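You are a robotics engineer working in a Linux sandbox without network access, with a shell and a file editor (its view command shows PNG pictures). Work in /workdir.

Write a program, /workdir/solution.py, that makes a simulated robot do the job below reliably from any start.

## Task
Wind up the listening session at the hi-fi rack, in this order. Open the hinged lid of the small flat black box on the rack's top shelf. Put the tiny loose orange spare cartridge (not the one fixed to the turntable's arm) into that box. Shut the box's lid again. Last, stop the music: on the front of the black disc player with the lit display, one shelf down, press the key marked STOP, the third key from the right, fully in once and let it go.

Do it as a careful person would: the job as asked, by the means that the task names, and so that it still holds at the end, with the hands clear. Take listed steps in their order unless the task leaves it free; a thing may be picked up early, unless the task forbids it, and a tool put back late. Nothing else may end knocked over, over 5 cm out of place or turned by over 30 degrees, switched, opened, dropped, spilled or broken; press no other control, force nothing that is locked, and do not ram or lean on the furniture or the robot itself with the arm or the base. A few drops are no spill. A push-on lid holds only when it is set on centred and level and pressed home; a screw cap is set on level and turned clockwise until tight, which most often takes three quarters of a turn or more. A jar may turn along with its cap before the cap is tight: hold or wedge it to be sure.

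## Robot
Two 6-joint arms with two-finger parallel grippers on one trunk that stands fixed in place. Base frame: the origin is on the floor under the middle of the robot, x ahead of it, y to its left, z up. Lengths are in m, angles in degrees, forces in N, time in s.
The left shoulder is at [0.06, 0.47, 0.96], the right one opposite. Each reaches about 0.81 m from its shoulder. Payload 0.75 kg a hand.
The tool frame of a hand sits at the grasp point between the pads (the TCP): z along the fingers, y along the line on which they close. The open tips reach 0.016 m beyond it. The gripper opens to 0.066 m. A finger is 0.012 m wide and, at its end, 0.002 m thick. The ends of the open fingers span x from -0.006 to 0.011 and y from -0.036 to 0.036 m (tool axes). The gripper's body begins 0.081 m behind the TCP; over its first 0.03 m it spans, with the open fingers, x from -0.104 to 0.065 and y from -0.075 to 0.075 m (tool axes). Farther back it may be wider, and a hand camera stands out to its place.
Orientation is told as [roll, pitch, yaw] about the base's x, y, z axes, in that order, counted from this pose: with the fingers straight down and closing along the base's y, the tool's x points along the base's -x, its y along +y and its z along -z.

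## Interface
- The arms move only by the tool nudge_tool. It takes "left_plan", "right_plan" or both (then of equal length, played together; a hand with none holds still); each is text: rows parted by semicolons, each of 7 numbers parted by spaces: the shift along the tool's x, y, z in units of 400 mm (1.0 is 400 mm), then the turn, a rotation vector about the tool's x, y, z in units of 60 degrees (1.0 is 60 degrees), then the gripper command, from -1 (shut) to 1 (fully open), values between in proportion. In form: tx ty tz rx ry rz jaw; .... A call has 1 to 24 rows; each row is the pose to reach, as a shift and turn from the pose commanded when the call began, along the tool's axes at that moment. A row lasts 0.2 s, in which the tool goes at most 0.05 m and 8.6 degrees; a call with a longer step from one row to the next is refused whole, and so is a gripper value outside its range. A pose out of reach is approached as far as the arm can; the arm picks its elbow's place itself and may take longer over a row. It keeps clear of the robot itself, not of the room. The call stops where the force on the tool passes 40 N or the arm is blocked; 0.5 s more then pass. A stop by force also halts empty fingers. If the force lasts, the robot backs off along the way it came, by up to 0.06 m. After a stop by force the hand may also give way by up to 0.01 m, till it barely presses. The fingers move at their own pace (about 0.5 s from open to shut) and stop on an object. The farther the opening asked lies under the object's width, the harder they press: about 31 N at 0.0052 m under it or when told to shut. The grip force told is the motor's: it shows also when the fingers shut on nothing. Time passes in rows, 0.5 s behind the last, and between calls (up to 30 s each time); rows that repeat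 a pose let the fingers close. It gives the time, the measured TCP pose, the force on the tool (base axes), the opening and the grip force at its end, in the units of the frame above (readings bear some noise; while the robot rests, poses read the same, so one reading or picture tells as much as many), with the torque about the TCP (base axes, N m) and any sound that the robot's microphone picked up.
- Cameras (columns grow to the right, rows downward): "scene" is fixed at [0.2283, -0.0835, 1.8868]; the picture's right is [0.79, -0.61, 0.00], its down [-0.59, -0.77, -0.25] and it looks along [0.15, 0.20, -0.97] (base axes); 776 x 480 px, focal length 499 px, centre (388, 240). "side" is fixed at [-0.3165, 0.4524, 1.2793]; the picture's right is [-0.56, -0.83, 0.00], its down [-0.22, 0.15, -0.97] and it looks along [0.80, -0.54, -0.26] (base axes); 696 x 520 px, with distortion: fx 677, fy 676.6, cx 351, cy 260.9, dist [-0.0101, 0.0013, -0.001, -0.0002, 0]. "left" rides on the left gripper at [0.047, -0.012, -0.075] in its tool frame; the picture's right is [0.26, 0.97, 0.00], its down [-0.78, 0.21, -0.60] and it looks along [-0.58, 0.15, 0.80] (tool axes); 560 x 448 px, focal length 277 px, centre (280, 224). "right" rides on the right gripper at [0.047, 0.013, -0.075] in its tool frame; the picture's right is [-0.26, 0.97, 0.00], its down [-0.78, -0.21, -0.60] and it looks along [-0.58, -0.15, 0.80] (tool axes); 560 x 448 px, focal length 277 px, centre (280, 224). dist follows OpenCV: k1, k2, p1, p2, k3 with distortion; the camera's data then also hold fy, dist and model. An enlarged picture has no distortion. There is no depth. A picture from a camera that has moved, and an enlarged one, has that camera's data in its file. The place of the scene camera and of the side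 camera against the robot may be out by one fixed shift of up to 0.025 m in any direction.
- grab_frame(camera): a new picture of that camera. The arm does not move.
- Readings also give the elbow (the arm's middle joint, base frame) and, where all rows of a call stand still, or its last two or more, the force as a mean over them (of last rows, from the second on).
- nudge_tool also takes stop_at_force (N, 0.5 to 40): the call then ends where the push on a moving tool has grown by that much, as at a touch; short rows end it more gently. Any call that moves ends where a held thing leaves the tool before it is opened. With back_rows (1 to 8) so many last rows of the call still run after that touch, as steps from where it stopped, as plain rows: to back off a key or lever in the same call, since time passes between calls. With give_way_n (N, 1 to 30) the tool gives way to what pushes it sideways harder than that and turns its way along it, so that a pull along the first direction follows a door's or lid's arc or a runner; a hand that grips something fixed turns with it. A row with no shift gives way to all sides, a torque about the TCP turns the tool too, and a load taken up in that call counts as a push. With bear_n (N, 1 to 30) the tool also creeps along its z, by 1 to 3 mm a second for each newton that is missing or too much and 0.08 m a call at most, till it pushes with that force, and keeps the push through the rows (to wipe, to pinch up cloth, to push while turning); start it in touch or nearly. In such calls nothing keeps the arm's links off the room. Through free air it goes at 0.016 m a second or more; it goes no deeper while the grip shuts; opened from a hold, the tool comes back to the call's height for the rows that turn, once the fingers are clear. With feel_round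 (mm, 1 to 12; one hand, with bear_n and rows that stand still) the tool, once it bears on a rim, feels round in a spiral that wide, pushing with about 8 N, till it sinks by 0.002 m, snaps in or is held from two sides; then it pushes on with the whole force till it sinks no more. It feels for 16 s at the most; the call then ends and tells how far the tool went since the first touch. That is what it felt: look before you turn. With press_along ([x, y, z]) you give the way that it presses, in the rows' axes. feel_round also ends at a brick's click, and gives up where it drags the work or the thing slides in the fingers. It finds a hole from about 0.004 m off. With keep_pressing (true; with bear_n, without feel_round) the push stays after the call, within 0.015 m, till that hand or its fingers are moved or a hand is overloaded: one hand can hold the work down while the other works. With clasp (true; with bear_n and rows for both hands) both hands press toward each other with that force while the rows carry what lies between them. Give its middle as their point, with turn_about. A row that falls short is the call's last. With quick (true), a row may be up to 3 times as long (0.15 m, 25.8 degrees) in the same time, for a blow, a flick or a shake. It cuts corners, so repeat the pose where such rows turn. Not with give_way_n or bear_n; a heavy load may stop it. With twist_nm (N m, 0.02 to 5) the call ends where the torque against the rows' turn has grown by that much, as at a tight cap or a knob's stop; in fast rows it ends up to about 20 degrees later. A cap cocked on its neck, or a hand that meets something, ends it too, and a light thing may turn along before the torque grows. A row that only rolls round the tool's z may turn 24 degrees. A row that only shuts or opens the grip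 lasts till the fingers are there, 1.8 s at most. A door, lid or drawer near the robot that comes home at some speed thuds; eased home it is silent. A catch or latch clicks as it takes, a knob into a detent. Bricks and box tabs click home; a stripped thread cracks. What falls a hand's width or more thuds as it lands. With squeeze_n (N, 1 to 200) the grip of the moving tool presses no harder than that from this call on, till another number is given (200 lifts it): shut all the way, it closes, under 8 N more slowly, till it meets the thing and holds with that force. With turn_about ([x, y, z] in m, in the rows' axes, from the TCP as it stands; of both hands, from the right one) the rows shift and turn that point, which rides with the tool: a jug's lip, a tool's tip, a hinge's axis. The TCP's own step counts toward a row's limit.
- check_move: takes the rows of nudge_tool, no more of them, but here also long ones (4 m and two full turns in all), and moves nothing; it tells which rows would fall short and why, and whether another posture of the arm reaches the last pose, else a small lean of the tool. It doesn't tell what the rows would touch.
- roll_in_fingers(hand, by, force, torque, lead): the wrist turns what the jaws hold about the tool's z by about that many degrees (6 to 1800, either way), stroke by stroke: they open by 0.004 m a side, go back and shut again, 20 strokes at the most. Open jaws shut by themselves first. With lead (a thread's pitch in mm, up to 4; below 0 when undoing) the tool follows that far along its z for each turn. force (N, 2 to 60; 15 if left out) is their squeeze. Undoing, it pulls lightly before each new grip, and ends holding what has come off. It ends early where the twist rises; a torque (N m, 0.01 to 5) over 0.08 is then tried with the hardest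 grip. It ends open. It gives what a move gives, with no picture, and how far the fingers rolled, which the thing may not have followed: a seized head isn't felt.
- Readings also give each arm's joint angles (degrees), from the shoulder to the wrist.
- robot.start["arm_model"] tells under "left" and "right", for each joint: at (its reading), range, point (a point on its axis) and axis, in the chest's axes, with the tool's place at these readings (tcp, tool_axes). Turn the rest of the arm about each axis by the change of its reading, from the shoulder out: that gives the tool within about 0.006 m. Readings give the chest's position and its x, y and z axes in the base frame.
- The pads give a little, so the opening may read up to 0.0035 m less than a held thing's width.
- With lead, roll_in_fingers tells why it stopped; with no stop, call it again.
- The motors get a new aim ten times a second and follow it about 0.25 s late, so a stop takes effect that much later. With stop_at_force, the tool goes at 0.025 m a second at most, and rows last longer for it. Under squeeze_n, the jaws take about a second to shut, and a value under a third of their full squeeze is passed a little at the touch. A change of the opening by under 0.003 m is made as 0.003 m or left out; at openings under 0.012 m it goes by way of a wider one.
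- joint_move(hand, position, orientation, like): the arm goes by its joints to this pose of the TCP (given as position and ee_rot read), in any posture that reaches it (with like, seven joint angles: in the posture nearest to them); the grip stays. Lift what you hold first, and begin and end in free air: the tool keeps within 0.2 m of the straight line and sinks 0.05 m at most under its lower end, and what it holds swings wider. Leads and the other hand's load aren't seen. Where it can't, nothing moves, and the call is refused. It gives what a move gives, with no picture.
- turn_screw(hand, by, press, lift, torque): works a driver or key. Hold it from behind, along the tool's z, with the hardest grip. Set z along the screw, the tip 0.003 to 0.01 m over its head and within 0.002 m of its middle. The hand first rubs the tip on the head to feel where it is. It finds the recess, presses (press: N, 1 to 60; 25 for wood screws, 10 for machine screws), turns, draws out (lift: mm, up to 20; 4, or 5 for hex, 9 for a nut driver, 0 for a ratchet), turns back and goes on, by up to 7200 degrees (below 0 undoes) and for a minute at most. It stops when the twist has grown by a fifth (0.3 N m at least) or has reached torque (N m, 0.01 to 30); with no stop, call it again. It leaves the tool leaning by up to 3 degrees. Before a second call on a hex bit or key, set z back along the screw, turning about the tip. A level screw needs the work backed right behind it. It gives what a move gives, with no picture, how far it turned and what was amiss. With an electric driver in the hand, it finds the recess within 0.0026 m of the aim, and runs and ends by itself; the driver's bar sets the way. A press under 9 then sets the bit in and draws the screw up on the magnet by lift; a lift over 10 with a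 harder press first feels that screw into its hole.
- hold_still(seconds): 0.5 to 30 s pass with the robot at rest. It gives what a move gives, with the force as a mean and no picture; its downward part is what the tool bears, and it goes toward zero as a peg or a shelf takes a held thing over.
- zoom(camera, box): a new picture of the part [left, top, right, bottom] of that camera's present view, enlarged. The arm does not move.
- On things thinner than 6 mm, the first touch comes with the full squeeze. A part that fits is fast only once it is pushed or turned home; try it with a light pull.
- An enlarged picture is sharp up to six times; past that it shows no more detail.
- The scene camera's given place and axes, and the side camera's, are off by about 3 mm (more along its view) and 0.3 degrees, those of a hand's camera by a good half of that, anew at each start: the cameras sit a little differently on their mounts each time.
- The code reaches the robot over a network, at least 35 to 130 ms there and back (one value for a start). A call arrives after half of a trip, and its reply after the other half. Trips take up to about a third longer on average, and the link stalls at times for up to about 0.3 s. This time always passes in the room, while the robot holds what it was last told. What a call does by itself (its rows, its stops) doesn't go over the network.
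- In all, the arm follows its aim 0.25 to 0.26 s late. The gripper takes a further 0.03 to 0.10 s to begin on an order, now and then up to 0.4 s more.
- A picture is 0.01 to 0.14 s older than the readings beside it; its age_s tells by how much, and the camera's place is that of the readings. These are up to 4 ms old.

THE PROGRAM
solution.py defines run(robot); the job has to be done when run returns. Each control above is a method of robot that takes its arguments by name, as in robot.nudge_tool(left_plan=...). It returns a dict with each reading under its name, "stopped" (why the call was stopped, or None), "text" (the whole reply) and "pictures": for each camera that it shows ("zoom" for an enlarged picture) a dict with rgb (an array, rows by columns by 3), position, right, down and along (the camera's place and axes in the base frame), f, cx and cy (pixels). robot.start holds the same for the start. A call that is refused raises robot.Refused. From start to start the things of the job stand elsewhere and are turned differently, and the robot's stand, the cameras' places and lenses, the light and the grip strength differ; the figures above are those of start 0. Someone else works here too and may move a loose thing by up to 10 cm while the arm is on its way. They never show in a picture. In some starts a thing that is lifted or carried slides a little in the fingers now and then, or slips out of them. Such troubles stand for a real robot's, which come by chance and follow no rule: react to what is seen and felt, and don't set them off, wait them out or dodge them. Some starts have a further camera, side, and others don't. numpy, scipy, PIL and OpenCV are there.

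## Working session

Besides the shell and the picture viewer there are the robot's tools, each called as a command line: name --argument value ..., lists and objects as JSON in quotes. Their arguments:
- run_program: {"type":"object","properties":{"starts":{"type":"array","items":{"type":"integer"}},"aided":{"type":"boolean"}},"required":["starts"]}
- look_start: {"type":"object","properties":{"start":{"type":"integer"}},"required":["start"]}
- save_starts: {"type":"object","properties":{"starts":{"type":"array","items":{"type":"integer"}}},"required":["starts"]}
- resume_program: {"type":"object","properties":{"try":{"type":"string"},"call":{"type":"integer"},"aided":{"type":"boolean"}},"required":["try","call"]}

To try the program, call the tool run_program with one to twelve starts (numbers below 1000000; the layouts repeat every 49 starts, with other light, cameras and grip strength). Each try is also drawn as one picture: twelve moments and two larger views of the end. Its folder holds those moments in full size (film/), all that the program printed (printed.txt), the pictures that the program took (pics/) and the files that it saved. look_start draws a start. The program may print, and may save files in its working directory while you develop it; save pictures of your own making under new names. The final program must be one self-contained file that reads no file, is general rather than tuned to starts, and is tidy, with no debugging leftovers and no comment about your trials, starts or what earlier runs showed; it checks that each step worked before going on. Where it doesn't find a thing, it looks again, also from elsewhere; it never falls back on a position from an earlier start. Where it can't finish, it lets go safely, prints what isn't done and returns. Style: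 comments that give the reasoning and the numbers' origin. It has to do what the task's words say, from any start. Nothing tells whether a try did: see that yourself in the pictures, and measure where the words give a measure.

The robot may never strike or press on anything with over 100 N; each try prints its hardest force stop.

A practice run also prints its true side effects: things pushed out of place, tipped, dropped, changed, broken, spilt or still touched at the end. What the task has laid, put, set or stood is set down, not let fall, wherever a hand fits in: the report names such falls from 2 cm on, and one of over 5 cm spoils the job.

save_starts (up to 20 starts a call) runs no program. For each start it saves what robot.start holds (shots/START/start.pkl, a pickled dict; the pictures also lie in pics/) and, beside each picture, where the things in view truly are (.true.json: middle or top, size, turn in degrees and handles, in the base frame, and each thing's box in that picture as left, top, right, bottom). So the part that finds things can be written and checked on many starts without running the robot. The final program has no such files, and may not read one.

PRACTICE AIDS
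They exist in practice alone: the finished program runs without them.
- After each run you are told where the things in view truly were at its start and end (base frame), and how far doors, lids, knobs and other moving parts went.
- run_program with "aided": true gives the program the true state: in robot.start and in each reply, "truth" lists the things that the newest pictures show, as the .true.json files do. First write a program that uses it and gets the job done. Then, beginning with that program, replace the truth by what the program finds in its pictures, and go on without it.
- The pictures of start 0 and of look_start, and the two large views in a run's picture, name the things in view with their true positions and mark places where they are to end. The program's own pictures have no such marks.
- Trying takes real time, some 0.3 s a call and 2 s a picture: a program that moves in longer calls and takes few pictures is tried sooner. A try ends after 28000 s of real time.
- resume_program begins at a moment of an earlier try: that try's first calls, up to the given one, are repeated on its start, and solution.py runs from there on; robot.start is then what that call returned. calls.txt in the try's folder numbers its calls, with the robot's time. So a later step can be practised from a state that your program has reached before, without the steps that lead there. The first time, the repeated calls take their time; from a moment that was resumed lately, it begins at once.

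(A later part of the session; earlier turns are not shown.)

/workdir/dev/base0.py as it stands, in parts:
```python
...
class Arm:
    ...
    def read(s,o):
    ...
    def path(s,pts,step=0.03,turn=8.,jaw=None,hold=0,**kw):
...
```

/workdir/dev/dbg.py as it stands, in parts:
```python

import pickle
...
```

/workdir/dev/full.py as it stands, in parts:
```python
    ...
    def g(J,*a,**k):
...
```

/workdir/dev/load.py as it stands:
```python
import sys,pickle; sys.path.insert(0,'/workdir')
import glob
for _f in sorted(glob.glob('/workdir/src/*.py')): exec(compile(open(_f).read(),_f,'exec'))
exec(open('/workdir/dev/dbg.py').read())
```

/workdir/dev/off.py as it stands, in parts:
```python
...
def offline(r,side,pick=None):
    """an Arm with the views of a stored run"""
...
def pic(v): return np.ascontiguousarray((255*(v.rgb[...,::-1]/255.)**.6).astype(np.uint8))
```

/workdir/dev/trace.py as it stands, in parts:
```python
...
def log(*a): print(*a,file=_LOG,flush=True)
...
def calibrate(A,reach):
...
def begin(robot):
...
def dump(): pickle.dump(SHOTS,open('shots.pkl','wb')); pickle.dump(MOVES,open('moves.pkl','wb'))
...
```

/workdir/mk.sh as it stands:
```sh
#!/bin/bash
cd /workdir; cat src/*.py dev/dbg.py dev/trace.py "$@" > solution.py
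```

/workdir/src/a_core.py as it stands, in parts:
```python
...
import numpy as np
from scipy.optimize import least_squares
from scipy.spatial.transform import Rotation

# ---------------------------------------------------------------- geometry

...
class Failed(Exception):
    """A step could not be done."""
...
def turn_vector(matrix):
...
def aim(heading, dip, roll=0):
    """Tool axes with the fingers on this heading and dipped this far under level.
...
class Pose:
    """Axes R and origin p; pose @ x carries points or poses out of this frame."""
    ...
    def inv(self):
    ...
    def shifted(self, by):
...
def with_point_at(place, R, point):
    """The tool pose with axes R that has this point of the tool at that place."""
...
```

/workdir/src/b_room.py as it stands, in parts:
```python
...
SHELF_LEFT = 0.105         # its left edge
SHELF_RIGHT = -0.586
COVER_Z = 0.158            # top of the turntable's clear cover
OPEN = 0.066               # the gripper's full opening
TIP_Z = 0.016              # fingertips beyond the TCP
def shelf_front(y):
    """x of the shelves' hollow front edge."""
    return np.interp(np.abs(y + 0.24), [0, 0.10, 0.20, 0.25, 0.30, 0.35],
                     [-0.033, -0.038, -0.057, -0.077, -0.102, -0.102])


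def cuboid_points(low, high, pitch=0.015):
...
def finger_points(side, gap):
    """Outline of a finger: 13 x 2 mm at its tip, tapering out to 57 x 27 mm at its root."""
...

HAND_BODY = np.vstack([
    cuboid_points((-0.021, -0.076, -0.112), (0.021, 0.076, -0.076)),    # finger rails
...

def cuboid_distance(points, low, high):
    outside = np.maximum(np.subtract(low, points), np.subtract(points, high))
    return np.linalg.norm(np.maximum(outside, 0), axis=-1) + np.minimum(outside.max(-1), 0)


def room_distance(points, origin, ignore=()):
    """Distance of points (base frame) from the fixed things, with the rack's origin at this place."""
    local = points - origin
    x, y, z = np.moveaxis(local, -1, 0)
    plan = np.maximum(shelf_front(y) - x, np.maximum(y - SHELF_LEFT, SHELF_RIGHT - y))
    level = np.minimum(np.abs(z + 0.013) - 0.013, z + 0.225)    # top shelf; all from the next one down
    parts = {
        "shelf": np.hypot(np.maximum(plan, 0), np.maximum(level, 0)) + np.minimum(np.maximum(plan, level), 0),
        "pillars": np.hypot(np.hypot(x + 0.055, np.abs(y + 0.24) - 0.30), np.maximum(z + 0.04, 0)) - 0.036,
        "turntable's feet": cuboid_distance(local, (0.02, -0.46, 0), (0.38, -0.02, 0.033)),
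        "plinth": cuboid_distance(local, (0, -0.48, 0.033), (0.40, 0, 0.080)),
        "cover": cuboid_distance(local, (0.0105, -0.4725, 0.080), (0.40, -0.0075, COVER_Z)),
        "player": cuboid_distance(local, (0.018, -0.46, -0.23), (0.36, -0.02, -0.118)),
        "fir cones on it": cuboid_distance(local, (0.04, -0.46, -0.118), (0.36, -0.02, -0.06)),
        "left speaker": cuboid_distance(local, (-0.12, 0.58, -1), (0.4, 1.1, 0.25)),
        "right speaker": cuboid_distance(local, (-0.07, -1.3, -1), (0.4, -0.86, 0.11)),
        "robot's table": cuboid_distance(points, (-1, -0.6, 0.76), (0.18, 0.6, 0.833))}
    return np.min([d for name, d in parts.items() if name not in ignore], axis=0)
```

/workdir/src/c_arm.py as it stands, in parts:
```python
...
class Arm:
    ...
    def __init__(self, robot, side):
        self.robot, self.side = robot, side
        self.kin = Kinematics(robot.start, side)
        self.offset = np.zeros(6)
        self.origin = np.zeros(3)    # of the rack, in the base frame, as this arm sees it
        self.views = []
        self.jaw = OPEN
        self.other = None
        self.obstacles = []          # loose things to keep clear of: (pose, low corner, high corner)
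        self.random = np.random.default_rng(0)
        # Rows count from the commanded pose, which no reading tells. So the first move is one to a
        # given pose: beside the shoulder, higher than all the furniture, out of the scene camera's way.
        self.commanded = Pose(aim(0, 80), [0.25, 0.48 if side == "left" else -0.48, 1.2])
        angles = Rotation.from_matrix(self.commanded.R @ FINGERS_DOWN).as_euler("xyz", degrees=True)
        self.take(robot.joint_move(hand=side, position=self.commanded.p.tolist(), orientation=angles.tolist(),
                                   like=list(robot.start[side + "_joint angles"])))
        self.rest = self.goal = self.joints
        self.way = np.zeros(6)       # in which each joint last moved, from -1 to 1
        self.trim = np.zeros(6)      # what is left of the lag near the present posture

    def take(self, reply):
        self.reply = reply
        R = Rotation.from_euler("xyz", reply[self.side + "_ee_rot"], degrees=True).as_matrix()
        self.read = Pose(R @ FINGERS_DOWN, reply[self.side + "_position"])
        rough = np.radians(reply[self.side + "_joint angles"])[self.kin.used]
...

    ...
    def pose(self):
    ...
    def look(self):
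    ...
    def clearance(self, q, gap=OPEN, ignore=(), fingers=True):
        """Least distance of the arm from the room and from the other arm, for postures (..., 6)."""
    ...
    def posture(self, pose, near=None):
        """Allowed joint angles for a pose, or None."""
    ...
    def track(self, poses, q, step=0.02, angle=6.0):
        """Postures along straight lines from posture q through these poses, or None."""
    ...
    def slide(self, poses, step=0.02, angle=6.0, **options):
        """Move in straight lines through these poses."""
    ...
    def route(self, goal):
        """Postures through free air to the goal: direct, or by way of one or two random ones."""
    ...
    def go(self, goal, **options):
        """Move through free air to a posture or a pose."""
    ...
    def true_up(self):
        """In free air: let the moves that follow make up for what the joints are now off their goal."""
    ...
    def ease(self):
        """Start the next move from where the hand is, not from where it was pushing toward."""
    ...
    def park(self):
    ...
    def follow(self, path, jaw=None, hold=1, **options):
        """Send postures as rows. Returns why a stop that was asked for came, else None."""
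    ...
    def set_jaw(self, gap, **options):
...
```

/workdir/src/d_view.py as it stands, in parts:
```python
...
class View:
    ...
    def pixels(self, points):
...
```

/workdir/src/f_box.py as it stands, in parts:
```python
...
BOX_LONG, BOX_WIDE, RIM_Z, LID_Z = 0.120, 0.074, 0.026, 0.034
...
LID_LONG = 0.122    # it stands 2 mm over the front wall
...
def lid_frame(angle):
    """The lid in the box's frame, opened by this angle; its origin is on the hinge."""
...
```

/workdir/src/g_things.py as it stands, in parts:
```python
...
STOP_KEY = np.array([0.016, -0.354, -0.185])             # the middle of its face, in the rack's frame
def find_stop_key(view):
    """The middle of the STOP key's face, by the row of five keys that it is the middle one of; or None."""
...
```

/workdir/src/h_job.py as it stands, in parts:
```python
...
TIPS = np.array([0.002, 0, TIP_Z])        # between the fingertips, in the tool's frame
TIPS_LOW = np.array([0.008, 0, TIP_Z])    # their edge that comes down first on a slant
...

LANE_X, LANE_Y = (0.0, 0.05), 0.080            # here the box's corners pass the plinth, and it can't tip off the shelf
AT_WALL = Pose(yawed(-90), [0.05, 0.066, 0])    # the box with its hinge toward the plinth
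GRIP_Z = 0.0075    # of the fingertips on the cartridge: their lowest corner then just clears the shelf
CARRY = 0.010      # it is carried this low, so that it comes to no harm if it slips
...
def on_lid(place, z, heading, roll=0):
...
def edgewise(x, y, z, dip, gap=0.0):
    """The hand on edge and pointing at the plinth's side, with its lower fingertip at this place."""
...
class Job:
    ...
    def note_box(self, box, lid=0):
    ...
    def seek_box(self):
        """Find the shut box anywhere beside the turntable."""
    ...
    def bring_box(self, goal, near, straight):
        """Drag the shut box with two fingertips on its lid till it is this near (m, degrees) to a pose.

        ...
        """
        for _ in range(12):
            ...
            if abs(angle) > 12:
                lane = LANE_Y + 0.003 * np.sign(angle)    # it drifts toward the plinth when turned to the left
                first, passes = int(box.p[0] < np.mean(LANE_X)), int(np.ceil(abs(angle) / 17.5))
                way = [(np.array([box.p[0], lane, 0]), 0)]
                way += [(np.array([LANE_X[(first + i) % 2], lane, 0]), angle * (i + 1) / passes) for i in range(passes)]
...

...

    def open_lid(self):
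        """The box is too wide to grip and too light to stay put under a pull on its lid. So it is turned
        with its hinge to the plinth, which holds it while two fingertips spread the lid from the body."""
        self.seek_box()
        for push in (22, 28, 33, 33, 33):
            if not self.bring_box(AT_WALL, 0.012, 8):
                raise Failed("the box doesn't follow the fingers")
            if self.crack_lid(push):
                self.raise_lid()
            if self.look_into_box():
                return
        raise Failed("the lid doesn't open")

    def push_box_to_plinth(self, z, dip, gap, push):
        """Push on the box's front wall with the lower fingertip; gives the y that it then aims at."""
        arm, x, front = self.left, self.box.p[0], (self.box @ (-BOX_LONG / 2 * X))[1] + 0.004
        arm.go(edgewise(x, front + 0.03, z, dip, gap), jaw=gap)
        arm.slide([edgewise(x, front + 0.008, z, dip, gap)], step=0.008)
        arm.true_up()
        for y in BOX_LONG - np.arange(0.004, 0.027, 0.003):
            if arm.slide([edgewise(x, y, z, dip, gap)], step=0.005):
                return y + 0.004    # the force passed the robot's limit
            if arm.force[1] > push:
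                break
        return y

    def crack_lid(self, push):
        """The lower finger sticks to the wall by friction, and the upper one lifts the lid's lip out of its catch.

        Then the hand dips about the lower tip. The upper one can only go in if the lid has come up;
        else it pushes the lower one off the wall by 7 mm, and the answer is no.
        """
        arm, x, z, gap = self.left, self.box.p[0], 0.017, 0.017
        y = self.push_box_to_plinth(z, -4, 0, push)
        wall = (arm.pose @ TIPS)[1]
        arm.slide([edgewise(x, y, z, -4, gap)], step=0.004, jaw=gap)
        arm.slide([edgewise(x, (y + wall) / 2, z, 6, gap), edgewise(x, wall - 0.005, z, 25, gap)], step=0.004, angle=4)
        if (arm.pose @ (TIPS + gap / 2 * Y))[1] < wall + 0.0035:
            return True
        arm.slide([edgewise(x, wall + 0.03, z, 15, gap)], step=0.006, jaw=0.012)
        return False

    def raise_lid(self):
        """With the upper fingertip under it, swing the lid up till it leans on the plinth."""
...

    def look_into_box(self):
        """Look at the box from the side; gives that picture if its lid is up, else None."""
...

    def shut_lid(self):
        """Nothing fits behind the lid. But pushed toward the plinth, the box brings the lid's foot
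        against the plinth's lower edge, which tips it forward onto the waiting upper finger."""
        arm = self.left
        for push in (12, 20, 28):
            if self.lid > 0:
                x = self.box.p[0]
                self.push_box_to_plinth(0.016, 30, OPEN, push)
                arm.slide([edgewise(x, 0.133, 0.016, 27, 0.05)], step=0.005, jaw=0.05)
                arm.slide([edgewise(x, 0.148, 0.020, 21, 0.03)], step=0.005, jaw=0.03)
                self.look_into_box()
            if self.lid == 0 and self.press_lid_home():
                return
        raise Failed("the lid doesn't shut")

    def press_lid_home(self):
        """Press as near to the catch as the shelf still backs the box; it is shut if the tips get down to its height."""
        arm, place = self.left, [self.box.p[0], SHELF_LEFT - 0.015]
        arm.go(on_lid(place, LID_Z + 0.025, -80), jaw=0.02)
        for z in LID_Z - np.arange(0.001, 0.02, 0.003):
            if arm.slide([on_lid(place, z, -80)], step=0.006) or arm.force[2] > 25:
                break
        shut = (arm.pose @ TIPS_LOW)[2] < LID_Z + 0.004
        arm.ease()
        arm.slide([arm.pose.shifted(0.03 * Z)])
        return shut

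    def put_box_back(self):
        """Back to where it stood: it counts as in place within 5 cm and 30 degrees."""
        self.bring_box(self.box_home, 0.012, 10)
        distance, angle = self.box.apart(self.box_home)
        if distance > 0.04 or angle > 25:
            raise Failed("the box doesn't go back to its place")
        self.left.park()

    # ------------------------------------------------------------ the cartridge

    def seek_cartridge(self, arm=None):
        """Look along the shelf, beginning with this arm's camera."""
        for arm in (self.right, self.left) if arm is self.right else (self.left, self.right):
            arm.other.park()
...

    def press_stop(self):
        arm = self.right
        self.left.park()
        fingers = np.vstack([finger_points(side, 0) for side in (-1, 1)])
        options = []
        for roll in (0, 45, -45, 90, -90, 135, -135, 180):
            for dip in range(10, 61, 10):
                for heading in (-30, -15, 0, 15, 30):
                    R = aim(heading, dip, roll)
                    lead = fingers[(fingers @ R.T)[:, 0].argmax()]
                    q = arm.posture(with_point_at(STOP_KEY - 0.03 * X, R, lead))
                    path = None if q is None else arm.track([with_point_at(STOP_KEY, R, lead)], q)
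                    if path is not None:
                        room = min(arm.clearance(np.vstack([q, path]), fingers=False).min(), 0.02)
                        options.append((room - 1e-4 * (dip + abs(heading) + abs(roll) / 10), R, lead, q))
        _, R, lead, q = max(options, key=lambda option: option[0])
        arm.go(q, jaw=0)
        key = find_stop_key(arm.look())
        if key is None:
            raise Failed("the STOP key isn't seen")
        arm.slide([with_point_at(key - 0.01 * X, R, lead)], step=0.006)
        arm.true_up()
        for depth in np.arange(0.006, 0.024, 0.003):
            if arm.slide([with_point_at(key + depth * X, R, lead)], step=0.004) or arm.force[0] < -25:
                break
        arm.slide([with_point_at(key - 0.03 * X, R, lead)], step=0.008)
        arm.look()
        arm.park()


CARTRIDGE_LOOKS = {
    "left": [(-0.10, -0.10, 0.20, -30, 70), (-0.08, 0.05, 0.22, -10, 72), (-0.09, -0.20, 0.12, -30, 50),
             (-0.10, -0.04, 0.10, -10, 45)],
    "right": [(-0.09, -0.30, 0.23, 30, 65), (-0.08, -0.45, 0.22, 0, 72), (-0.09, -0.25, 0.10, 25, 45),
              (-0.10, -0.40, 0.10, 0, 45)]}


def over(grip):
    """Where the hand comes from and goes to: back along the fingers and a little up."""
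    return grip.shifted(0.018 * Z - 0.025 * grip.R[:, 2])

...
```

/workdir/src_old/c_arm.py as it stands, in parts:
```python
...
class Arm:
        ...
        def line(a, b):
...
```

View /workdir/pics/m.png

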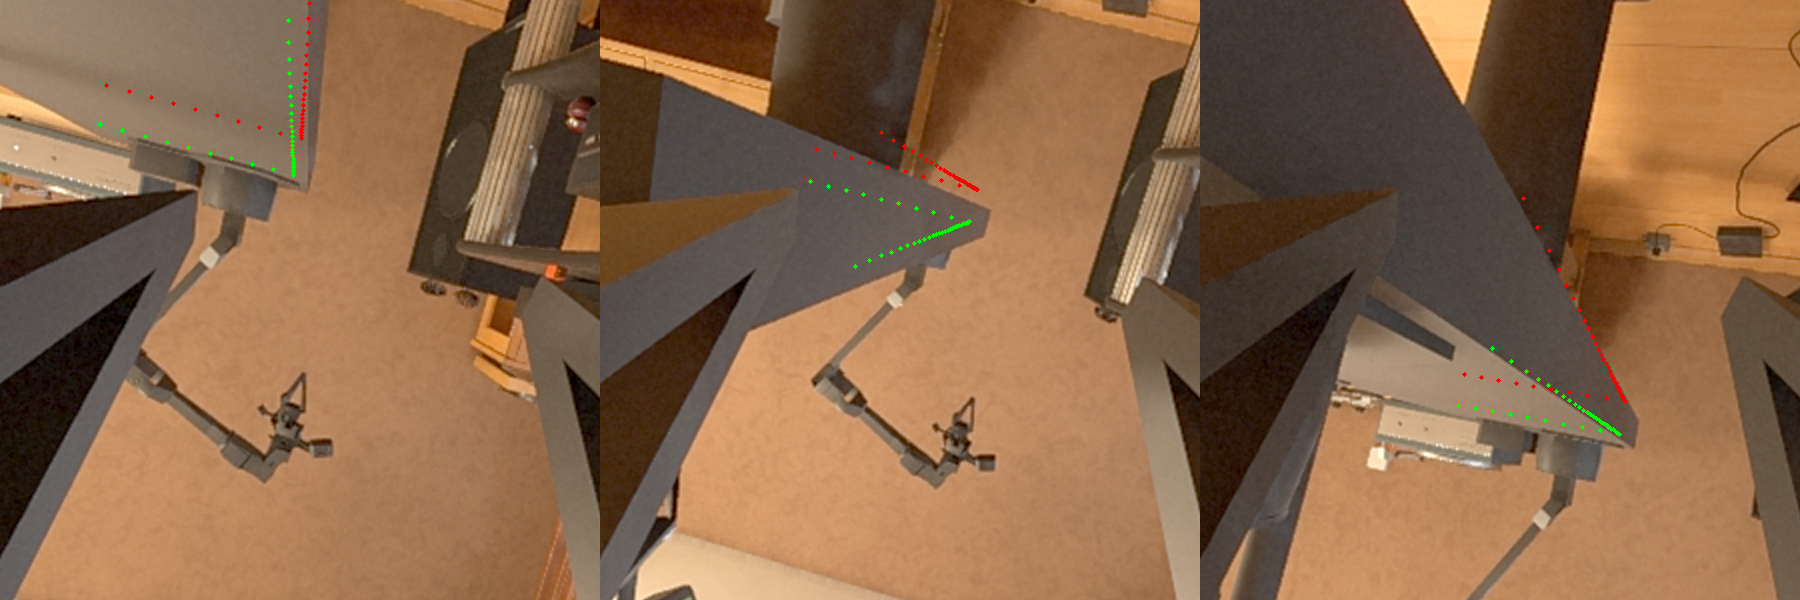

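```bash
cd /workdir && python3 - <<'E'
import sys; sys.path.insert(0,'/workdir')
exec(open('/workdir/dev/off.py').read())
A=offline('026_start6','left'); calibrate(A,0.03); print(np.degrees(A.offset).round(2),A.origin-A.true)
B=offline('025_start6','left',pick=range(7)); calibrate(B,0.03); print(np.degrees(B.offset).round(2),B.origin-B.true)
ims=[]
for v in A.views:
    im=cv2.resize(pic(v),None,fx=2,fy=2,interpolation=cv2.INTER_CUBIC)
    for z in (0.833,0.76):
        U=v.pixels(np.array([[0.18,y,z] for y in np.linspace(-.6,.5,30)]+[[x,-.6,z] for x in np.linspace(-.2,.18,10)])-A.origin)*2
        for u in U: cv2.circle(im,tuple(np.clip(u,-9999,9999).astype(int)),2,(0,255,0) if z>.8 else (0,0,255),-1)
    ims.append(im[0:600,200:800])
cv2.imwrite('pics/m.png',np.hstack(ims))
E
cat > dev/e16.py <<'E'
exec(open('/workdir/dev/off.py').read())
F=np.vstack([finger_points(s,0) for s in(-1,1)])
side=sys.argv[1]
A=offline('019_start3',side,pick=[]); A.joints=np.radians([-3.5,-30,91,0,110,0])
for dx,dy in ((-.15,-.05),(-.15,.05),(-.1,-.1),(-.1,.1)):
    A.origin=np.array([.478+dx,.194+dy,.886]); R_=[]
    for roll in range(-180,180,30):
      best=None
      for dip in (25,32,39,46,53,60):
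        for h in range(-60,61,15):
            R=aim(h,dip,roll); lead=F[(F@R.T)[:,0].argmax()]
            q=A.posture(with_point_at(STOP_KEY,R,lead))
            if q is None: continue
            c=A.clearance(q,0,fingers=False); s=min(c,.03)-1e-5*dip-1e-5*abs(h)
            if best is None or s>best[0]: best=(s,roll,dip,h,round(c*1000))
      if best: R_.append(best)
    print(side,dx,dy,[b[1:] for b in sorted(R_,reverse=True)[:8]],flush=True)
E
export OMP_NUM_THREADS=1; python3 dev/e16.py right & python3 dev/e16.py left; wait
```

```text
[ 0.18 -0.06 -0.06 -1.89 -0.38 -0.09] [-0.002  -0.0015 -0.001 ]
[ 0.19  0.08  0.08 -1.86 -0.38 -0.24] [ 0.0045  0.0075 -0.001 ]
left -0.15 -0.05 []
right -0.15 -0.05 [(-90, 53, -15, 11), (90, 53, 0, 11), (-120, 53, -15, 10), (120, 53, 15, 7), (-150, 53, -30, 4), (-60, 53, 15, 3), (60, 53, -30, 2), (-180, 46, -45, -2)]
left -0.15 0.05 [(-120, 53, -30, 8), (-90, 53, -30, 7), (-150, 53, -30, 4), (90, 53, -30, 3), (60, 53, -30, 2), (30, 39, -45, -1), (-180, 46, -45, -2), (150, 39, -45, -2)]
left -0.1 -0.1 []
right -0.15 0.05 [(-90, 53, -15, 11), (90, 53, 0, 11), (-120, 53, -15, 10), (120, 53, 15, 7), (-150, 53, -30, 4), (-60, 53, 15, 3), (60, 53, -30, 2), (30, 39, -45, -1)]
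right -0.1 -0.1 [(-180, 46, 0, 21), (-150, 46, 15, 19), (150, 46, -15, 19), (-120, 39, -30, 19), (60, 39, -30, 17), (-60, 46, 15, 17), (90, 46, 0, 16), (-90, 46, 0, 16)]
left -0.1 0.1 [(-180, 46, -15, 20), (150, 46, -15, 19), (-120, 39, -30, 19), (60, 39, -30, 17), (-150, 39, -30, 17), (90, 46, -15, 16), (-90, 46, -15, 16), (120, 39, -30, 14)]
right -0.1 0.1 [(-180, 53, 0, 21), (-150, 46, 15, 19), (150, 46, -15, 19), (-120, 39, -30, 19), (-60, 39, 30, 17), (60, 39, -30, 17), (90, 46, 0, 16), (-90, 46, 0, 16)]
```

View /workdir/pics/m.png

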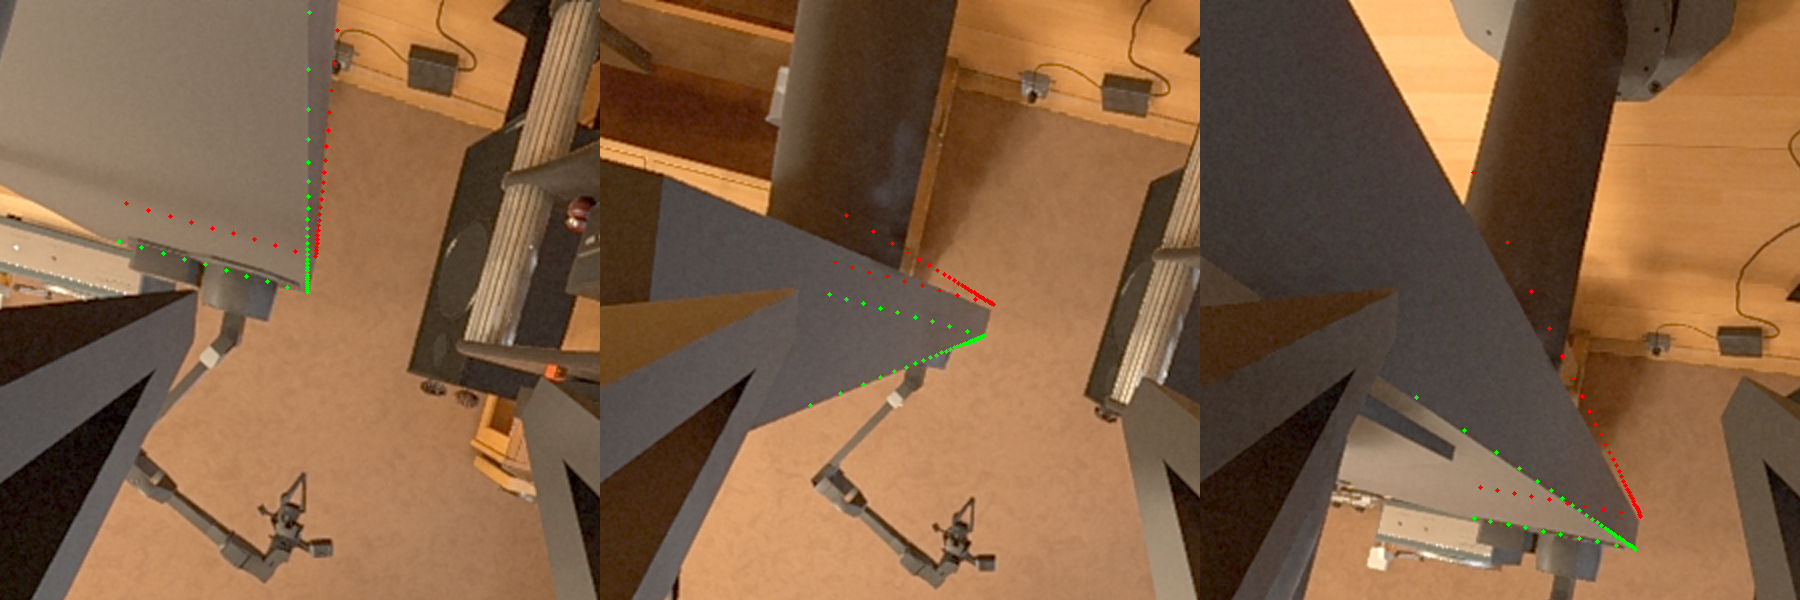

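```bash
cd /workdir && sed -i 's/(-1, -0.6, 0.76)/(-1, -0.6, 0.772)/' src/b_room.py && cat > dev/p5.py <<'E'
def run(robot):
    begin(robot); J=Job(robot); L,R=J.left,J.right
    L.origin=R.origin=LAST['origin']; O=L.origin
    def check(poses):
        back=R.commanded.inv()
        rows=[[*(back@p.p)/.4,*np.degrees(turn_vector(back.R@p.R))/60,-1] for p in poses]
        o=robot.check_move(right_plan='; '.join(' '.join('%.4f'%v for v in r) for r in rows)); log(o['text'][:1500]); log('--')
    R.go(Pose(aim(20,80),np.array([0.2,-0.2,1.05])-O),jaw=0)
    log('fingers into table'); check([Pose(aim(20,80),[0.15,-0.2,z]) for z in (0.95,.88,.86,.85,.84,.83,.82,.80,.78)])
    log('bracket into table'); check([Pose(aim(0,90,180*.0+170),[0.24,-0.1,z]) for z in (0.95,.85,.78,.76,.74,.72,.70,.68)])
    log('rail into table'); check([Pose(aim(0,90,90),[0.23,-0.1,z]) for z in (0.95,.85,.78,.77,.76,.75,.74,.72,.70)])
    log('rail beside table'); check([Pose(aim(0,90,90),[x,-0.1,.70]) for x in (0.32,.28,.27,.265,.26,.255,.25,.24)])
    dump()
E
./mk.sh dev/p5.py
```

```text
(no output)
```

run_program --starts '[6]' --aided true

```text
start 6: the program ran to its end; ended at 8 s after 7 calls; force stops 0; side effects: none; picture: runs/027_start6/film.png
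truly, at the start (base frame, m): stylus box lid middle [0.501, 0.306, 0.916], turned to -0.0 degrees (shut 0.0, open 105.0); spare cartridge middle [0.503, -0.066, 0.893], turned 1.0 degrees; stylus box middle [0.502, 0.306, 0.899], turned -77.0 degrees; disc player stop key middle [0.548, -0.108, 0.701], slid to -0.0 (shut 0.0, open 0.002); brass weight middle [0.565, 0.186, 0.986], turned -90.0 degrees; fir cone middle [0.601, -0.728, 0.967], turned -96.0 degrees; black turntable start key middle [0.565, -0.161, 0.98], slid to -0.0 (shut 0.0, open 0.002)
truly, at the end (base frame, m): stylus box lid middle [0.501, 0.306, 0.916], turned to -0.0 degrees (shut 0.0, open 105.0); spare cartridge middle [0.503, -0.066, 0.893], turned 1.0 degrees; stylus box middle [0.502, 0.306, 0.899], turned -77.0 degrees; disc player stop key middle [0.548, -0.108, 0.701], slid to -0.0 (shut 0.0, open 0.002); black turntable start key middle [0.565, -0.161, 0.98], slid to -0.0 (shut 0.0, open 0.002); black turntable speed key middle [0.565, -0.121, 0.98], slid to -0.0 (shut 0.0, open 0.002)
truly, parts that move: stylus box lid turns from 0 (shut) to 105 (open) degrees: -0 at the start, -0 to -0 on the way, -0 at the end; disc player stop key slides from 0 (shut) to 2 (open) mm: -0 at the start, -0 to -0 on the way, -0 at the end; black turntable start key slides from 0 (shut) to 2 (open) mm: -0 at the start, -0 to -0 on the way, -0 at the end; black turntable speed key slides from 0 (shut) to 2 (open) mm: -0 at the start, -0 to -0 on the way, -0 at the end
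```

```bash
cd /workdir && cat runs/027_start6/trace.txt | cut -c1-600
```

```text
run:1295         r n19 t7 tip -328 -445 147 h19 d80 g0 f 1 1 7 | box -26 62 13 y13 t0 lid -0.0 | c -25 -310 7 y1 t0 
fingers into table
right hand would fall short: row 4, 5, 6, 7, 8, 9 (row 4: the arm would meet the robot's body; short by 0.005 m and 0.0 degrees; no clear posture reaches the last pose from here)
--
bracket into table
right hand would fall short: row 6, 7, 8 (row 6: the arm would meet the robot's body; short by 0.021 m and 0.0 degrees; no clear posture reaches the last pose from here; it does with the tool turned by [-5.0, 30.0, 0.0] degrees about the base axes)
--
rail into table
right hand would fall short: row 5, 6, 7, 8, 9 (row 5: the arm would meet the robot's body; short by 0.004 m and 0.0 degrees; no clear posture reaches the last pose from here; it does with the tool turned by [0.0, 30.0, 0.0] degrees about the base axes)
--
rail beside table
right hand would fall short: row 7, 8 (row 7: the arm would meet the robot's body; short by 0.003 m and 0.0 degrees; no clear posture reaches the last pose from here; it does with the tool turned by [0.0, 15.0, 0.0] degrees about the base axes)
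--
```

```bash
cd /workdir && ls runs/025_start3/pics/*right.png | tail -3; python3 dev/mont.py 2 700 $(ls runs/025_start3/pics/*right.png | tail -2)
```

```text
runs/025_start3/pics/036_right.png
runs/025_start3/pics/038_right.png
runs/025_start3/pics/210_right.png
```

View /workdir/pics/m.png

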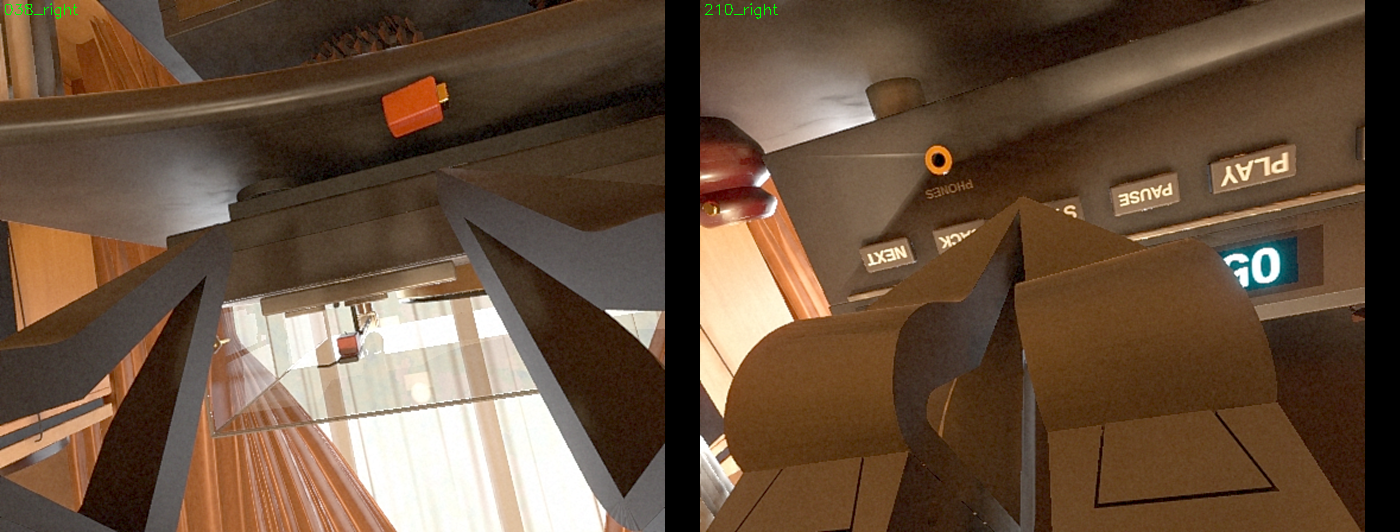

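```bash
cd /workdir && cat > dev/e20.py <<'E'
exec(open('/workdir/dev/off.py').read())
from scipy import ndimage
def corners(lo,hi): return np.array([[x,y,z] for x in(lo[0],hi[0]) for y in (lo[1],hi[1]) for z in (lo[2],hi[2])])
mot=float(sys.argv[1]) if len(sys.argv)>1 else .033
PARTS=[corners((-0.021,-0.075,-0.111),(0.021,0.075,-0.078)),corners((-0.110,-0.022,-0.148),(-0.033,0.022,-0.092)),corners((0.035,0,-0.092),(0.065,0.026,-0.061)),corners((-mot,-mot,-.26),(mot,mot,-.11)),
 np.vstack([finger_points(s,0) for s in(-1,1)]),corners((-.036,-.027,-.08),(.021,.027,-.05))]
h=.001; xs=np.arange(-.45,.15,h); zs=np.arange(-.36,.46,h); PIV=np.array([0,0,-.095])
for dx in (-.15,-.1,-.05):
  O=np.array([.478+dx,.194,.886]); G=np.stack(np.meshgrid(xs,[-.24],zs,indexing='ij'),-1)[:,0]
  D=np.minimum(room_distance(G+O,O,["robot's table"]),cuboid_distance(G+O,(-1,-1,.772),(.175,1,.835))).astype(np.float32)
  for roll in (0,45,65,90,115,135,180):
    dips=np.arange(10,125,3); C=[]
    for dip in dips:
        R=aim(0,dip,roll); K=np.zeros((401,401),np.uint8)
        for P in PARTS: cv2.polylines(K,[cv2.convexHull(np.round(((P-PIV)@R.T)[:,[2,0]]/h+200).astype(np.int32))],True,1)
        C.append(cv2.erode(D,K)[200:430,200:620])
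    C=np.array(C); X_,Z_=xs[200:430],zs[200:620]
    F=np.vstack([finger_points(s,0) for s in(-1,1)]); goals=[]
    for i,dip in enumerate(dips):
        R=aim(0,dip,roll); lead=F[(F@R.T)[:,0].argmax()]; p=STOP_KEY-0.015*X+R@(PIV-lead)
        if dip<62: goals.append((i,int((p[0]-X_[0])/h),int((p[2]-Z_[0])/h)))
    best=None
    for t in np.arange(.012,-.02,-.001):
        L,_=ndimage.label(C>t,np.ones((3,3,3))); s=L[20,120,-1]
        ok=[dips[g[0]] for g in goals if L[g]==s and s]
        if ok: best=t; break
    print(dx,roll,best and round(best*1000),ok[:1],ok[-1:],flush=True)
E
export OMP_NUM_THREADS=1; time python3 dev/e20.py
```

```text
-0.15 0 12 [np.int64(10)] [np.int64(13)]
-0.15 45 12 [np.int64(10)] [np.int64(61)]
-0.15 65 12 [np.int64(10)] [np.int64(13)]
-0.15 90 12 [np.int64(10)] [np.int64(13)]
-0.15 115 12 [np.int64(10)] [np.int64(13)]
-0.15 135 12 [np.int64(10)] [np.int64(16)]
-0.15 180 12 [np.int64(10)] [np.int64(16)]
-0.1 0 12 [np.int64(10)] [np.int64(13)]
-0.1 45 12 [np.int64(10)] [np.int64(61)]
-0.1 65 12 [np.int64(10)] [np.int64(49)]
-0.1 90 12 [np.int64(10)] [np.int64(61)]
-0.1 115 12 [np.int64(10)] [np.int64(58)]
-0.1 135 12 [np.int64(10)] [np.int64(58)]
-0.1 180 12 [np.int64(10)] [np.int64(61)]
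-0.05 0 12 [np.int64(10)] [np.int64(13)]
-0.05 45 12 [np.int64(10)] [np.int64(61)]
-0.05 65 12 [np.int64(10)] [np.int64(49)]
-0.05 90 12 [np.int64(10)] [np.int64(61)]
-0.05 115 12 [np.int64(10)] [np.int64(58)]
-0.05 135 12 [np.int64(10)] [np.int64(58)]
-0.05 180 12 [np.int64(10)] [np.int64(61)]
real	1m14.683s
user	1m13.360s
sys	0m0.963s
```

```bash
cd /workdir && sed -i 's/200:620/150:620/g; s/np.arange(.012,-.02,-.001)/np.r_[np.arange(.03,.01,-.004),np.arange(.01,-.02,-.001)]/; s/ok\[:1\],ok\[-1:\]/[int(k) for k in ok]/; s/for dx in (-.15,-.1,-.05)/for dx in eval(sys.argv[2])/' dev/e20.py; export OMP_NUM_THREADS=1; python3 dev/e20.py .033 "[-.15]" & python3 dev/e20.py .033 "[-.1,-.05]"; wait
```

```text
-0.1 0 -8 [40]
-0.15 0 -14 [49, 52, 55, 58, 61]
-0.1 45 -2 [46]
-0.15 45 -11 [52]
-0.1 65 14 [49]
-0.1 90 14 [46, 49, 52, 55]
-0.15 65 -7 [52, 55, 58]
-0.1 115 14 [49, 52, 55, 58]
-0.15 90 2 [52, 55, 58, 61]
-0.1 135 10 [49, 52, 55, 58]
-0.15 115 -3 [55, 58, 61]
-0.1 180 10 [46, 49, 52, 55, 58, 61]
-0.05 0 4 [34]
-0.15 135 -10 [52]
-0.05 45 9 [40]
-0.15 180 -9 [49, 52]
-0.05 65 14 [43, 46, 49]
-0.05 90 14 [40, 43, 46, 49, 52, 55]
-0.05 115 14 [43, 46, 49, 52, 55, 58]
-0.05 135 14 [43, 46, 49, 52, 55, 58]
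-0.05 180 14 [40, 43, 46, 49, 52, 55, 58, 61]
```

```bash
cd /workdir && python3 - <<'E'
s=open('src/a_core.py').read()
s=s.replace("from scipy.optimize import least_squares\n","from scipy.optimize import least_squares\nfrom scipy.sparse import coo_matrix\nfrom scipy.sparse.csgraph import dijkstra\n")
open('src/a_core.py','w').write(s)

s=open('src/b_room.py').read()
a=s.index('HAND_BODY = np.vstack(['); b=s.index('def cuboid_distance')
s=s[:a]+'''SHUT_FINGERS = np.vstack([finger_points(side, 0) for side in (-1, 1)])
HAND_PARTS = [
    cuboid_points((-0.021, -0.075, -0.111), (0.021, 0.075, -0.078)),    # finger rails
    cuboid_points((-0.036, -0.027, -0.078), (0.021, 0.027, -0.050), 0.03),    # roots of the shut fingers
    cuboid_points((-0.110, -0.022, -0.148), (-0.033, 0.022, -0.092)),   # bracket on the back
    cuboid_points((0.035, -0.026, -0.092), (0.065, 0.026, -0.061)),     # hand camera
    cuboid_points((-0.033, -0.033, -0.225), (0.033, 0.033, -0.111), 0.02)]    # motor and wrist
HAND_BODY = np.vstack(HAND_PARTS)


'''+s[b:]
s=s.replace("(0.18, 0.6, 0.833)","(0.178, 0.6, 0.836)")
s=s.replace("SHELF_RIGHT = -0.586\n","SHELF_RIGHT = -0.586\nSHELF_MIDDLE = -0.24       # where its front edge is hollowed out most\n").replace("np.abs(y + 0.24), [0,","np.abs(y - SHELF_MIDDLE), [0,").replace("np.abs(y + 0.24) - 0.30","np.abs(y - SHELF_MIDDLE) - 0.30")
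open('src/b_room.py','w').write(s)

s=open('src/c_arm.py').read()
s=s.replace('''        self.trim = np.zeros(6)
        return self.follow(self.route(goal), **options)
''','''        self.trim = np.zeros(6)
        for _ in range(3):    # near the straight wrist, friction alone can read as 40 N and stop the arm
            if not self.follow(self.route(goal), **options):
                return
        raise Failed(f"the {self.side} arm is blocked")
''')
s=s.replace('''        self.reply = reply
''','''        self.reply = reply
        self.sounds += [line for line in reply["text"].splitlines() if line.startswith("heard")]
''')
s=s.replace("        self.views = []\n","        self.views, self.sounds = [], []\n")
open('src/c_arm.py','w').write(s)

s=open('src/h_job.py').read()
s=s.replace("LANE_X, LANE_Y = (0.0, 0.05), 0.080 ","LANE_X, LANE_Y = (0.0, 0.05), 0.074 ")
s=s.replace('''                lane = LANE_Y + 0.003 * np.sign(angle)    # it drifts toward the plinth when turned to the left
''','').replace("lane, 0])","LANE_Y, 0])")
a=s.index('    def open_lid(self):'); b=s.index('    def raise_lid(self):')
s=s[:a]+'''    def open_lid(self):
        """The box is too wide to grip and too light to stay put under a pull on its lid. So it is turned
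        with its hinge to the plinth, which holds it while two fingertips spread the lid from the body."""
        self.seek_box()
        for push in (26, 30, 32, 32, 32):    # as read, with some 6 N of friction
            if not self.bring_box(AT_WALL, 0.012, 8):
                raise Failed("the box doesn't follow the fingers")
            if self.get_under_lid(self.crack_lid(push)):
                self.raise_lid()
            if self.look_into_box():
                return
        raise Failed("the lid doesn't open")

    def crack_lid(self, push):
        """Push the box to the plinth with the lower fingertip, which sticks to the wall by friction, and
        lift the lid's lip out of its catch with the upper one. Gives the y at which the wall was felt."""
        arm, x, front = self.left, self.box.p[0], (self.box @ (-BOX_LONG / 2 * X))[1]
        arm.go(edgewise(x, front + 0.034, CRACK_Z, -4), jaw=0)    # pointing up keeps the upper tip off the wall
        arm.slide([edgewise(x, front + 0.012, CRACK_Z, -4)], step=0.008)
        arm.true_up()
        for y in BOX_LONG - np.arange(0.010, 0.045, 0.004):    # the outstretched arm gives only 0.6 N a millimetre
            if arm.slide([edgewise(x, y, CRACK_Z, -4)], step=0.005):
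                y += 0.005    # the force passed the robot's limit
                break
            if arm.force[1] > push or np.linalg.norm(arm.force) > 36:
                break
        wall = (arm.pose @ TIPS)[1]
        arm.slide([edgewise(x, y, CRACK_Z, -4, CRACK_GAP)], step=0.004, jaw=CRACK_GAP)
        arm.slide([edgewise(x, wall + 0.015, CRACK_Z, -4, CRACK_GAP)], step=0.008)
        return wall

    def get_under_lid(self, wall):
        """Touch the wall again, lift the freed lid by its lip, and dip the hand about the lower tip.

        The upper tip can only go in if the lid has come up; else it pushes the lower one off the wall by 7 mm.
        """
        arm, x = self.left, self.box.p[0]
        arm.slide([edgewise(x, wall + 0.015, CRACK_Z, -2)], step=0.004, jaw=0)
        arm.slide([edgewise(x, wall - 0.010, CRACK_Z, -2)], step=0.005)
        arm.slide([edgewise(x, wall - 0.010, CRACK_Z + 0.001, 0, CRACK_GAP)], step=0.004, jaw=CRACK_GAP)
        arm.slide([edgewise(x, wall - 0.005, CRACK_Z + 0.002, 25, CRACK_GAP)], step=0.004, angle=4)
        if (arm.pose @ (TIPS + CRACK_GAP / 2 * Y))[1] < wall + 0.0035:
            return True
        arm.slide([edgewise(x, wall + 0.03, CRACK_Z, 15, CRACK_GAP)], step=0.006, jaw=0.012)
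        return False

'''+s[b:]
s=s.replace("GRIP_Z = 0.0075 ","CRACK_Z, CRACK_GAP = 0.017, 0.017    # the upper fingertip then lifts the lip by 9 mm; the catch lets go at 4 mm\nGRIP_Z = 0.0075 ")
a=s.index('    def shut_lid(self):'); b=s.index('    def put_box_back(self):')
s=s[:a]+'''    def shut_lid(self):
        for _ in range(3):
            if self.lid > 0:
                self.lower_lid()
            clicked = self.press_lid_home()
            if not self.look_into_box() and clicked:
                return
        raise Failed("the lid doesn't shut")

    def lower_lid(self):
        """Hook one finger over the lid's top, with the other one under it in case it falls, and bring it down.

        The finger also slides toward the hinge: that friction pins the light box, which else might tip.
        """
        arm, x, gap = self.left, self.box.p[0], 0.032

        def behind(angle, radius, dip):
            _, y, z = self.box @ lid_frame(angle) @ (-radius, 0, LID_Z - RIM_Z + 0.004)
            return edgewise(x, max(y, -0.008), z, dip, -gap)    # the cover's side is at -0.0075

        start = behind(self.lid, LID_LONG + 0.008, 58)
        arm.go(start.shifted(0.018 * Y + 0.02 * Z), jaw=gap)
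        arm.slide([start.shifted(0.018 * Y + 0.004 * Z)], step=0.008)
        arm.true_up()
        angles = np.linspace(self.lid, 28, 6)
        arm.slide([start] + [behind(angle, radius, min(58, max(28, angle - 20)))
                             for angle, radius in zip(angles, np.linspace(0.112, 0.090, 6))], step=0.008)
        arm.slide([arm.pose.shifted(-0.05 * arm.pose.R[:, 2])], step=0.01)
        self.note_box(self.box, 28)

    def press_lid_home(self):
        """Press as near to the catch as the shelf still backs the box, till it clicks."""
        arm, place = self.left, [self.box.p[0], SHELF_LEFT - 0.010]
        arm.go(on_lid(place, LID_Z + 0.025 + 0.09 * np.tan(np.radians(self.lid)), -80), jaw=0.02)
        heard = len(arm.sounds)
        for z in LID_Z - np.arange(0.002, 0.035, 0.004):
            stopped = arm.slide([on_lid(place, z, -80)], step=0.006)
            if stopped or "click" in "".join(arm.sounds[heard:]) or (arm.pose @ TIPS_LOW)[2] < RIM_Z - 0.002:
                break
        arm.ease()
        arm.slide([arm.pose.shifted(0.03 * Z)])
        self.note_box(self.box)
        return "click" in "".join(arm.sounds[heard:])

'''+s[b:]
a=s.index('    def press_stop(self):'); b=s.index('CARTRIDGE_LOOKS = {')
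s=s[:a]+'''    def press_stop(self):
        arm = self.right
        self.left.park()
        R, lead, way = self.plan_to_key()
        arm.go(way[0], jaw=0)
        arm.true_up()
        self.thread(way)
        key = self.seek_key(way[-1])
        arm.slide([with_point_at(key - 0.008 * X, R, lead)], step=0.005)
        arm.true_up()
        heard = len(arm.sounds)
        for depth in np.arange(0.004, 0.03, 0.003):
            if arm.slide([with_point_at(key + depth * X, R, lead)], step=0.004) or arm.force[0] < -30:
                break
        arm.slide([way[-1]], step=0.008)
        self.seek_key(way[-1])
        self.thread(way[::-1])
        arm.park()

    def plan_to_key(self):
        """The hand's axes on the key, the corner of the fingertips that leads, and the poses from free air up to it."""
        arm, options = self.right, []
        for roll in (90, -90):
            for dip in range(25, 62, 3):
                R = aim(0, dip, roll)
                lead = np.array([TIPS[0], -0.002 * np.sign(roll) * -1, TIP_Z])
                lead[1] = 0.002 * np.sign(R[0, 1])
                q = arm.posture(with_point_at(STOP_KEY - 0.01 * X, R, lead))
                if q is not None and arm.track([with_point_at(STOP_KEY + 0.03 * X, R, lead)], q) is not None:
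                    options.append((min(arm.clearance(q, fingers=False), 0.022) - 1e-4 * dip, roll, dip, R, lead))
        for _, roll, dip, R, lead in sorted(options, key=lambda option: -option[0])[:6]:
            way = way_under_shelf(arm, roll, dip, with_point_at(STOP_KEY - 0.016 * X, R, lead))
            q = arm.posture(way[0])
            path = None if q is None else arm.track(way, q)
            if path is not None and arm.clearance(path, 0).min() > -0.002:
                return R, lead, way
        raise Failed("the STOP key is out of reach")

    def thread(self, way):
        for first in range(0, len(way), 6):
            self.right.slide(way[first:first + 6], step=0.008, angle=4)

    def seek_key(self, pose):
        arm = self.right
        arm.set_jaw(0.022)
        key = find_stop_key(arm.look())
        arm.set_jaw(0)
        if key is None:
            return STOP_KEY
            raise Failed("the STOP key isn't seen")
        return key


def way_under_shelf(arm, roll, dip, goal):
    """Poses that take the hand from free air through the slot between the robot's table and the top shelf to a goal.

    The slot can be narrower than the rails are long, so they go through one end at a time. This is the
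    roomiest way on a grid of the hand's x, z and dip, in the plane where the slot is widest.
    """
    pitch, rails, dips = 0.002, np.array([0, 0, -0.095]), np.arange(dip - 9, 116, 3)
    xs, zs = np.arange(-0.40, 0.12, pitch), np.arange(-0.34, 0.34, pitch)
    plane = np.stack(np.meshgrid(xs, [SHELF_MIDDLE], zs, indexing="ij"), -1)[:, 0]
    distance, room = np.float32(room_distance(plane + arm.origin, arm.origin)), []
    for angle in dips:
        outline = np.zeros((141, 141), np.uint8)
        for part in HAND_PARTS + [SHUT_FINGERS]:
            side_view = ((part - rails) @ aim(0, angle, roll).T)[:, [2, 0]]
            cv2.polylines(outline, [cv2.convexHull(np.int32(np.round(side_view / pitch + 70)))], True, 1)
        room.append(cv2.erode(distance, outline)[70:-70, 70:-70])
    cost = (np.clip(room, -0.005, 0.03) + 0.006) ** -2
    nodes = np.arange(cost.size).reshape(cost.shape)
    a, b = (np.concatenate([np.delete(nodes, end, axis).ravel() for axis in range(3)]) for end in (0, -1))
    graph = coo_matrix((cost.flat[a] + cost.flat[b], (a, b)), shape=(cost.size, cost.size))
    x, _, z = goal @ rails
    end = nodes[3, np.abs(xs[70:] - x).argmin(), np.abs(zs[70:] - z).argmin()]
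    total, before = dijkstra(graph, directed=False, indices=end, return_predecessors=True)
    path = [min(nodes[:, :, -1].ravel(), key=total.__getitem__)]
    while path[-1] != end:
        path.append(before[path[-1]])
    i, j, k = np.unravel_index(np.pad(path, 3, "edge"), cost.shape)
    steps = [np.convolve(values, np.ones(7) / 7, "valid")[::4] for values in (dips[i], xs[70 + j], zs[70 + k])]
    way = [with_point_at([x, SHELF_MIDDLE, z], aim(0, angle, roll), rails) for angle, x, z in zip(*steps)]
    return way + [Pose(goal.R, [goal.p[0], SHELF_MIDDLE, goal.p[2]]), goal]


'''+s[b:]
open('src/h_job.py','w').write(s)
E
cat > dev/e21.py <<'E'
exec(open('/workdir/dev/off.py').read())
A=offline('019_start3','right',pick=[]); A.joints=np.radians([-3.5,-30,91,0,110,0]); J=Job.__new__(Job); J.right=A; ims=[]
for dx,dy in eval(sys.argv[1]):
    A.origin=np.array([.478+dx,.194+dy,.886]); t=time.time()
    try: R,lead,way=J.plan_to_key()
    except Failed as e: print(dx,dy,e); continue
    q=A.posture(way[0]); path=A.track(way,q); c=A.clearance(path,0)
    print(dx,dy,'dip %d'%np.degrees(np.arcsin(-R[2,2])),'bracket y %d'%-R[1,0],len(way),'room %.1f'%(c.min()*1000),'q',np.degrees(path.min(0)).round(),np.degrees(path.max(0)).round(),'%.1fs'%(time.time()-t),flush=True)
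    xs,zs=np.arange(-.36,.1,.001),np.arange(.36,-.26,-.001); G=np.stack(np.meshgrid(xs,[-.24],zs,indexing='ij'),-1)[:,0]
    im=np.repeat(np.uint8((room_distance(G+A.origin,A.origin).T>0)*155+100)[...,None],3,2)
    for n,P in enumerate(way[::5]+way[-1:]):
        for part in [HAND_PARTS[0],HAND_PARTS[-1],SHUT_FINGERS]:
            U=P@part; cv2.polylines(im,[cv2.convexHull(np.int32(np.c_[(U[:,0]+.36)*1000,(.36-U[:,2])*1000]))],True,[(200,0,0),(0,150,0),(0,0,200)][n%3])
    ims.append(im)
cv2.imwrite('pics/m.png',np.hstack(ims))
E
cat dev/load.py; ./mk.sh dev/full.py; python3 dev/e21.py "[(-.15,-.05),(-.1,.1),(-.05,-.15),(.05,.05)]"
```

```text
import sys,pickle; sys.path.insert(0,'/workdir')
import glob
for _f in sorted(glob.glob('/workdir/src/*.py')): exec(compile(open(_f).read(),_f,'exec'))
exec(open('/workdir/dev/dbg.py').read())
-0.15 -0.05 dip 55 bracket y 1 54 room 1.4 q [ 61.   8.  95. -97.  31. -41.] [ 73.  44. 130.  18.  73.  65.] 1.7s
-0.1 0.1 the STOP key is out of reach
-0.05 -0.15 dip 28 bracket y 1 50 room 15.1 q [  43.   -3.  112. -139.   31.  -17.] [ 59.  52. 134. -35.  67.  95.] 2.2s
0.05 0.05 the STOP key is out of reach
```

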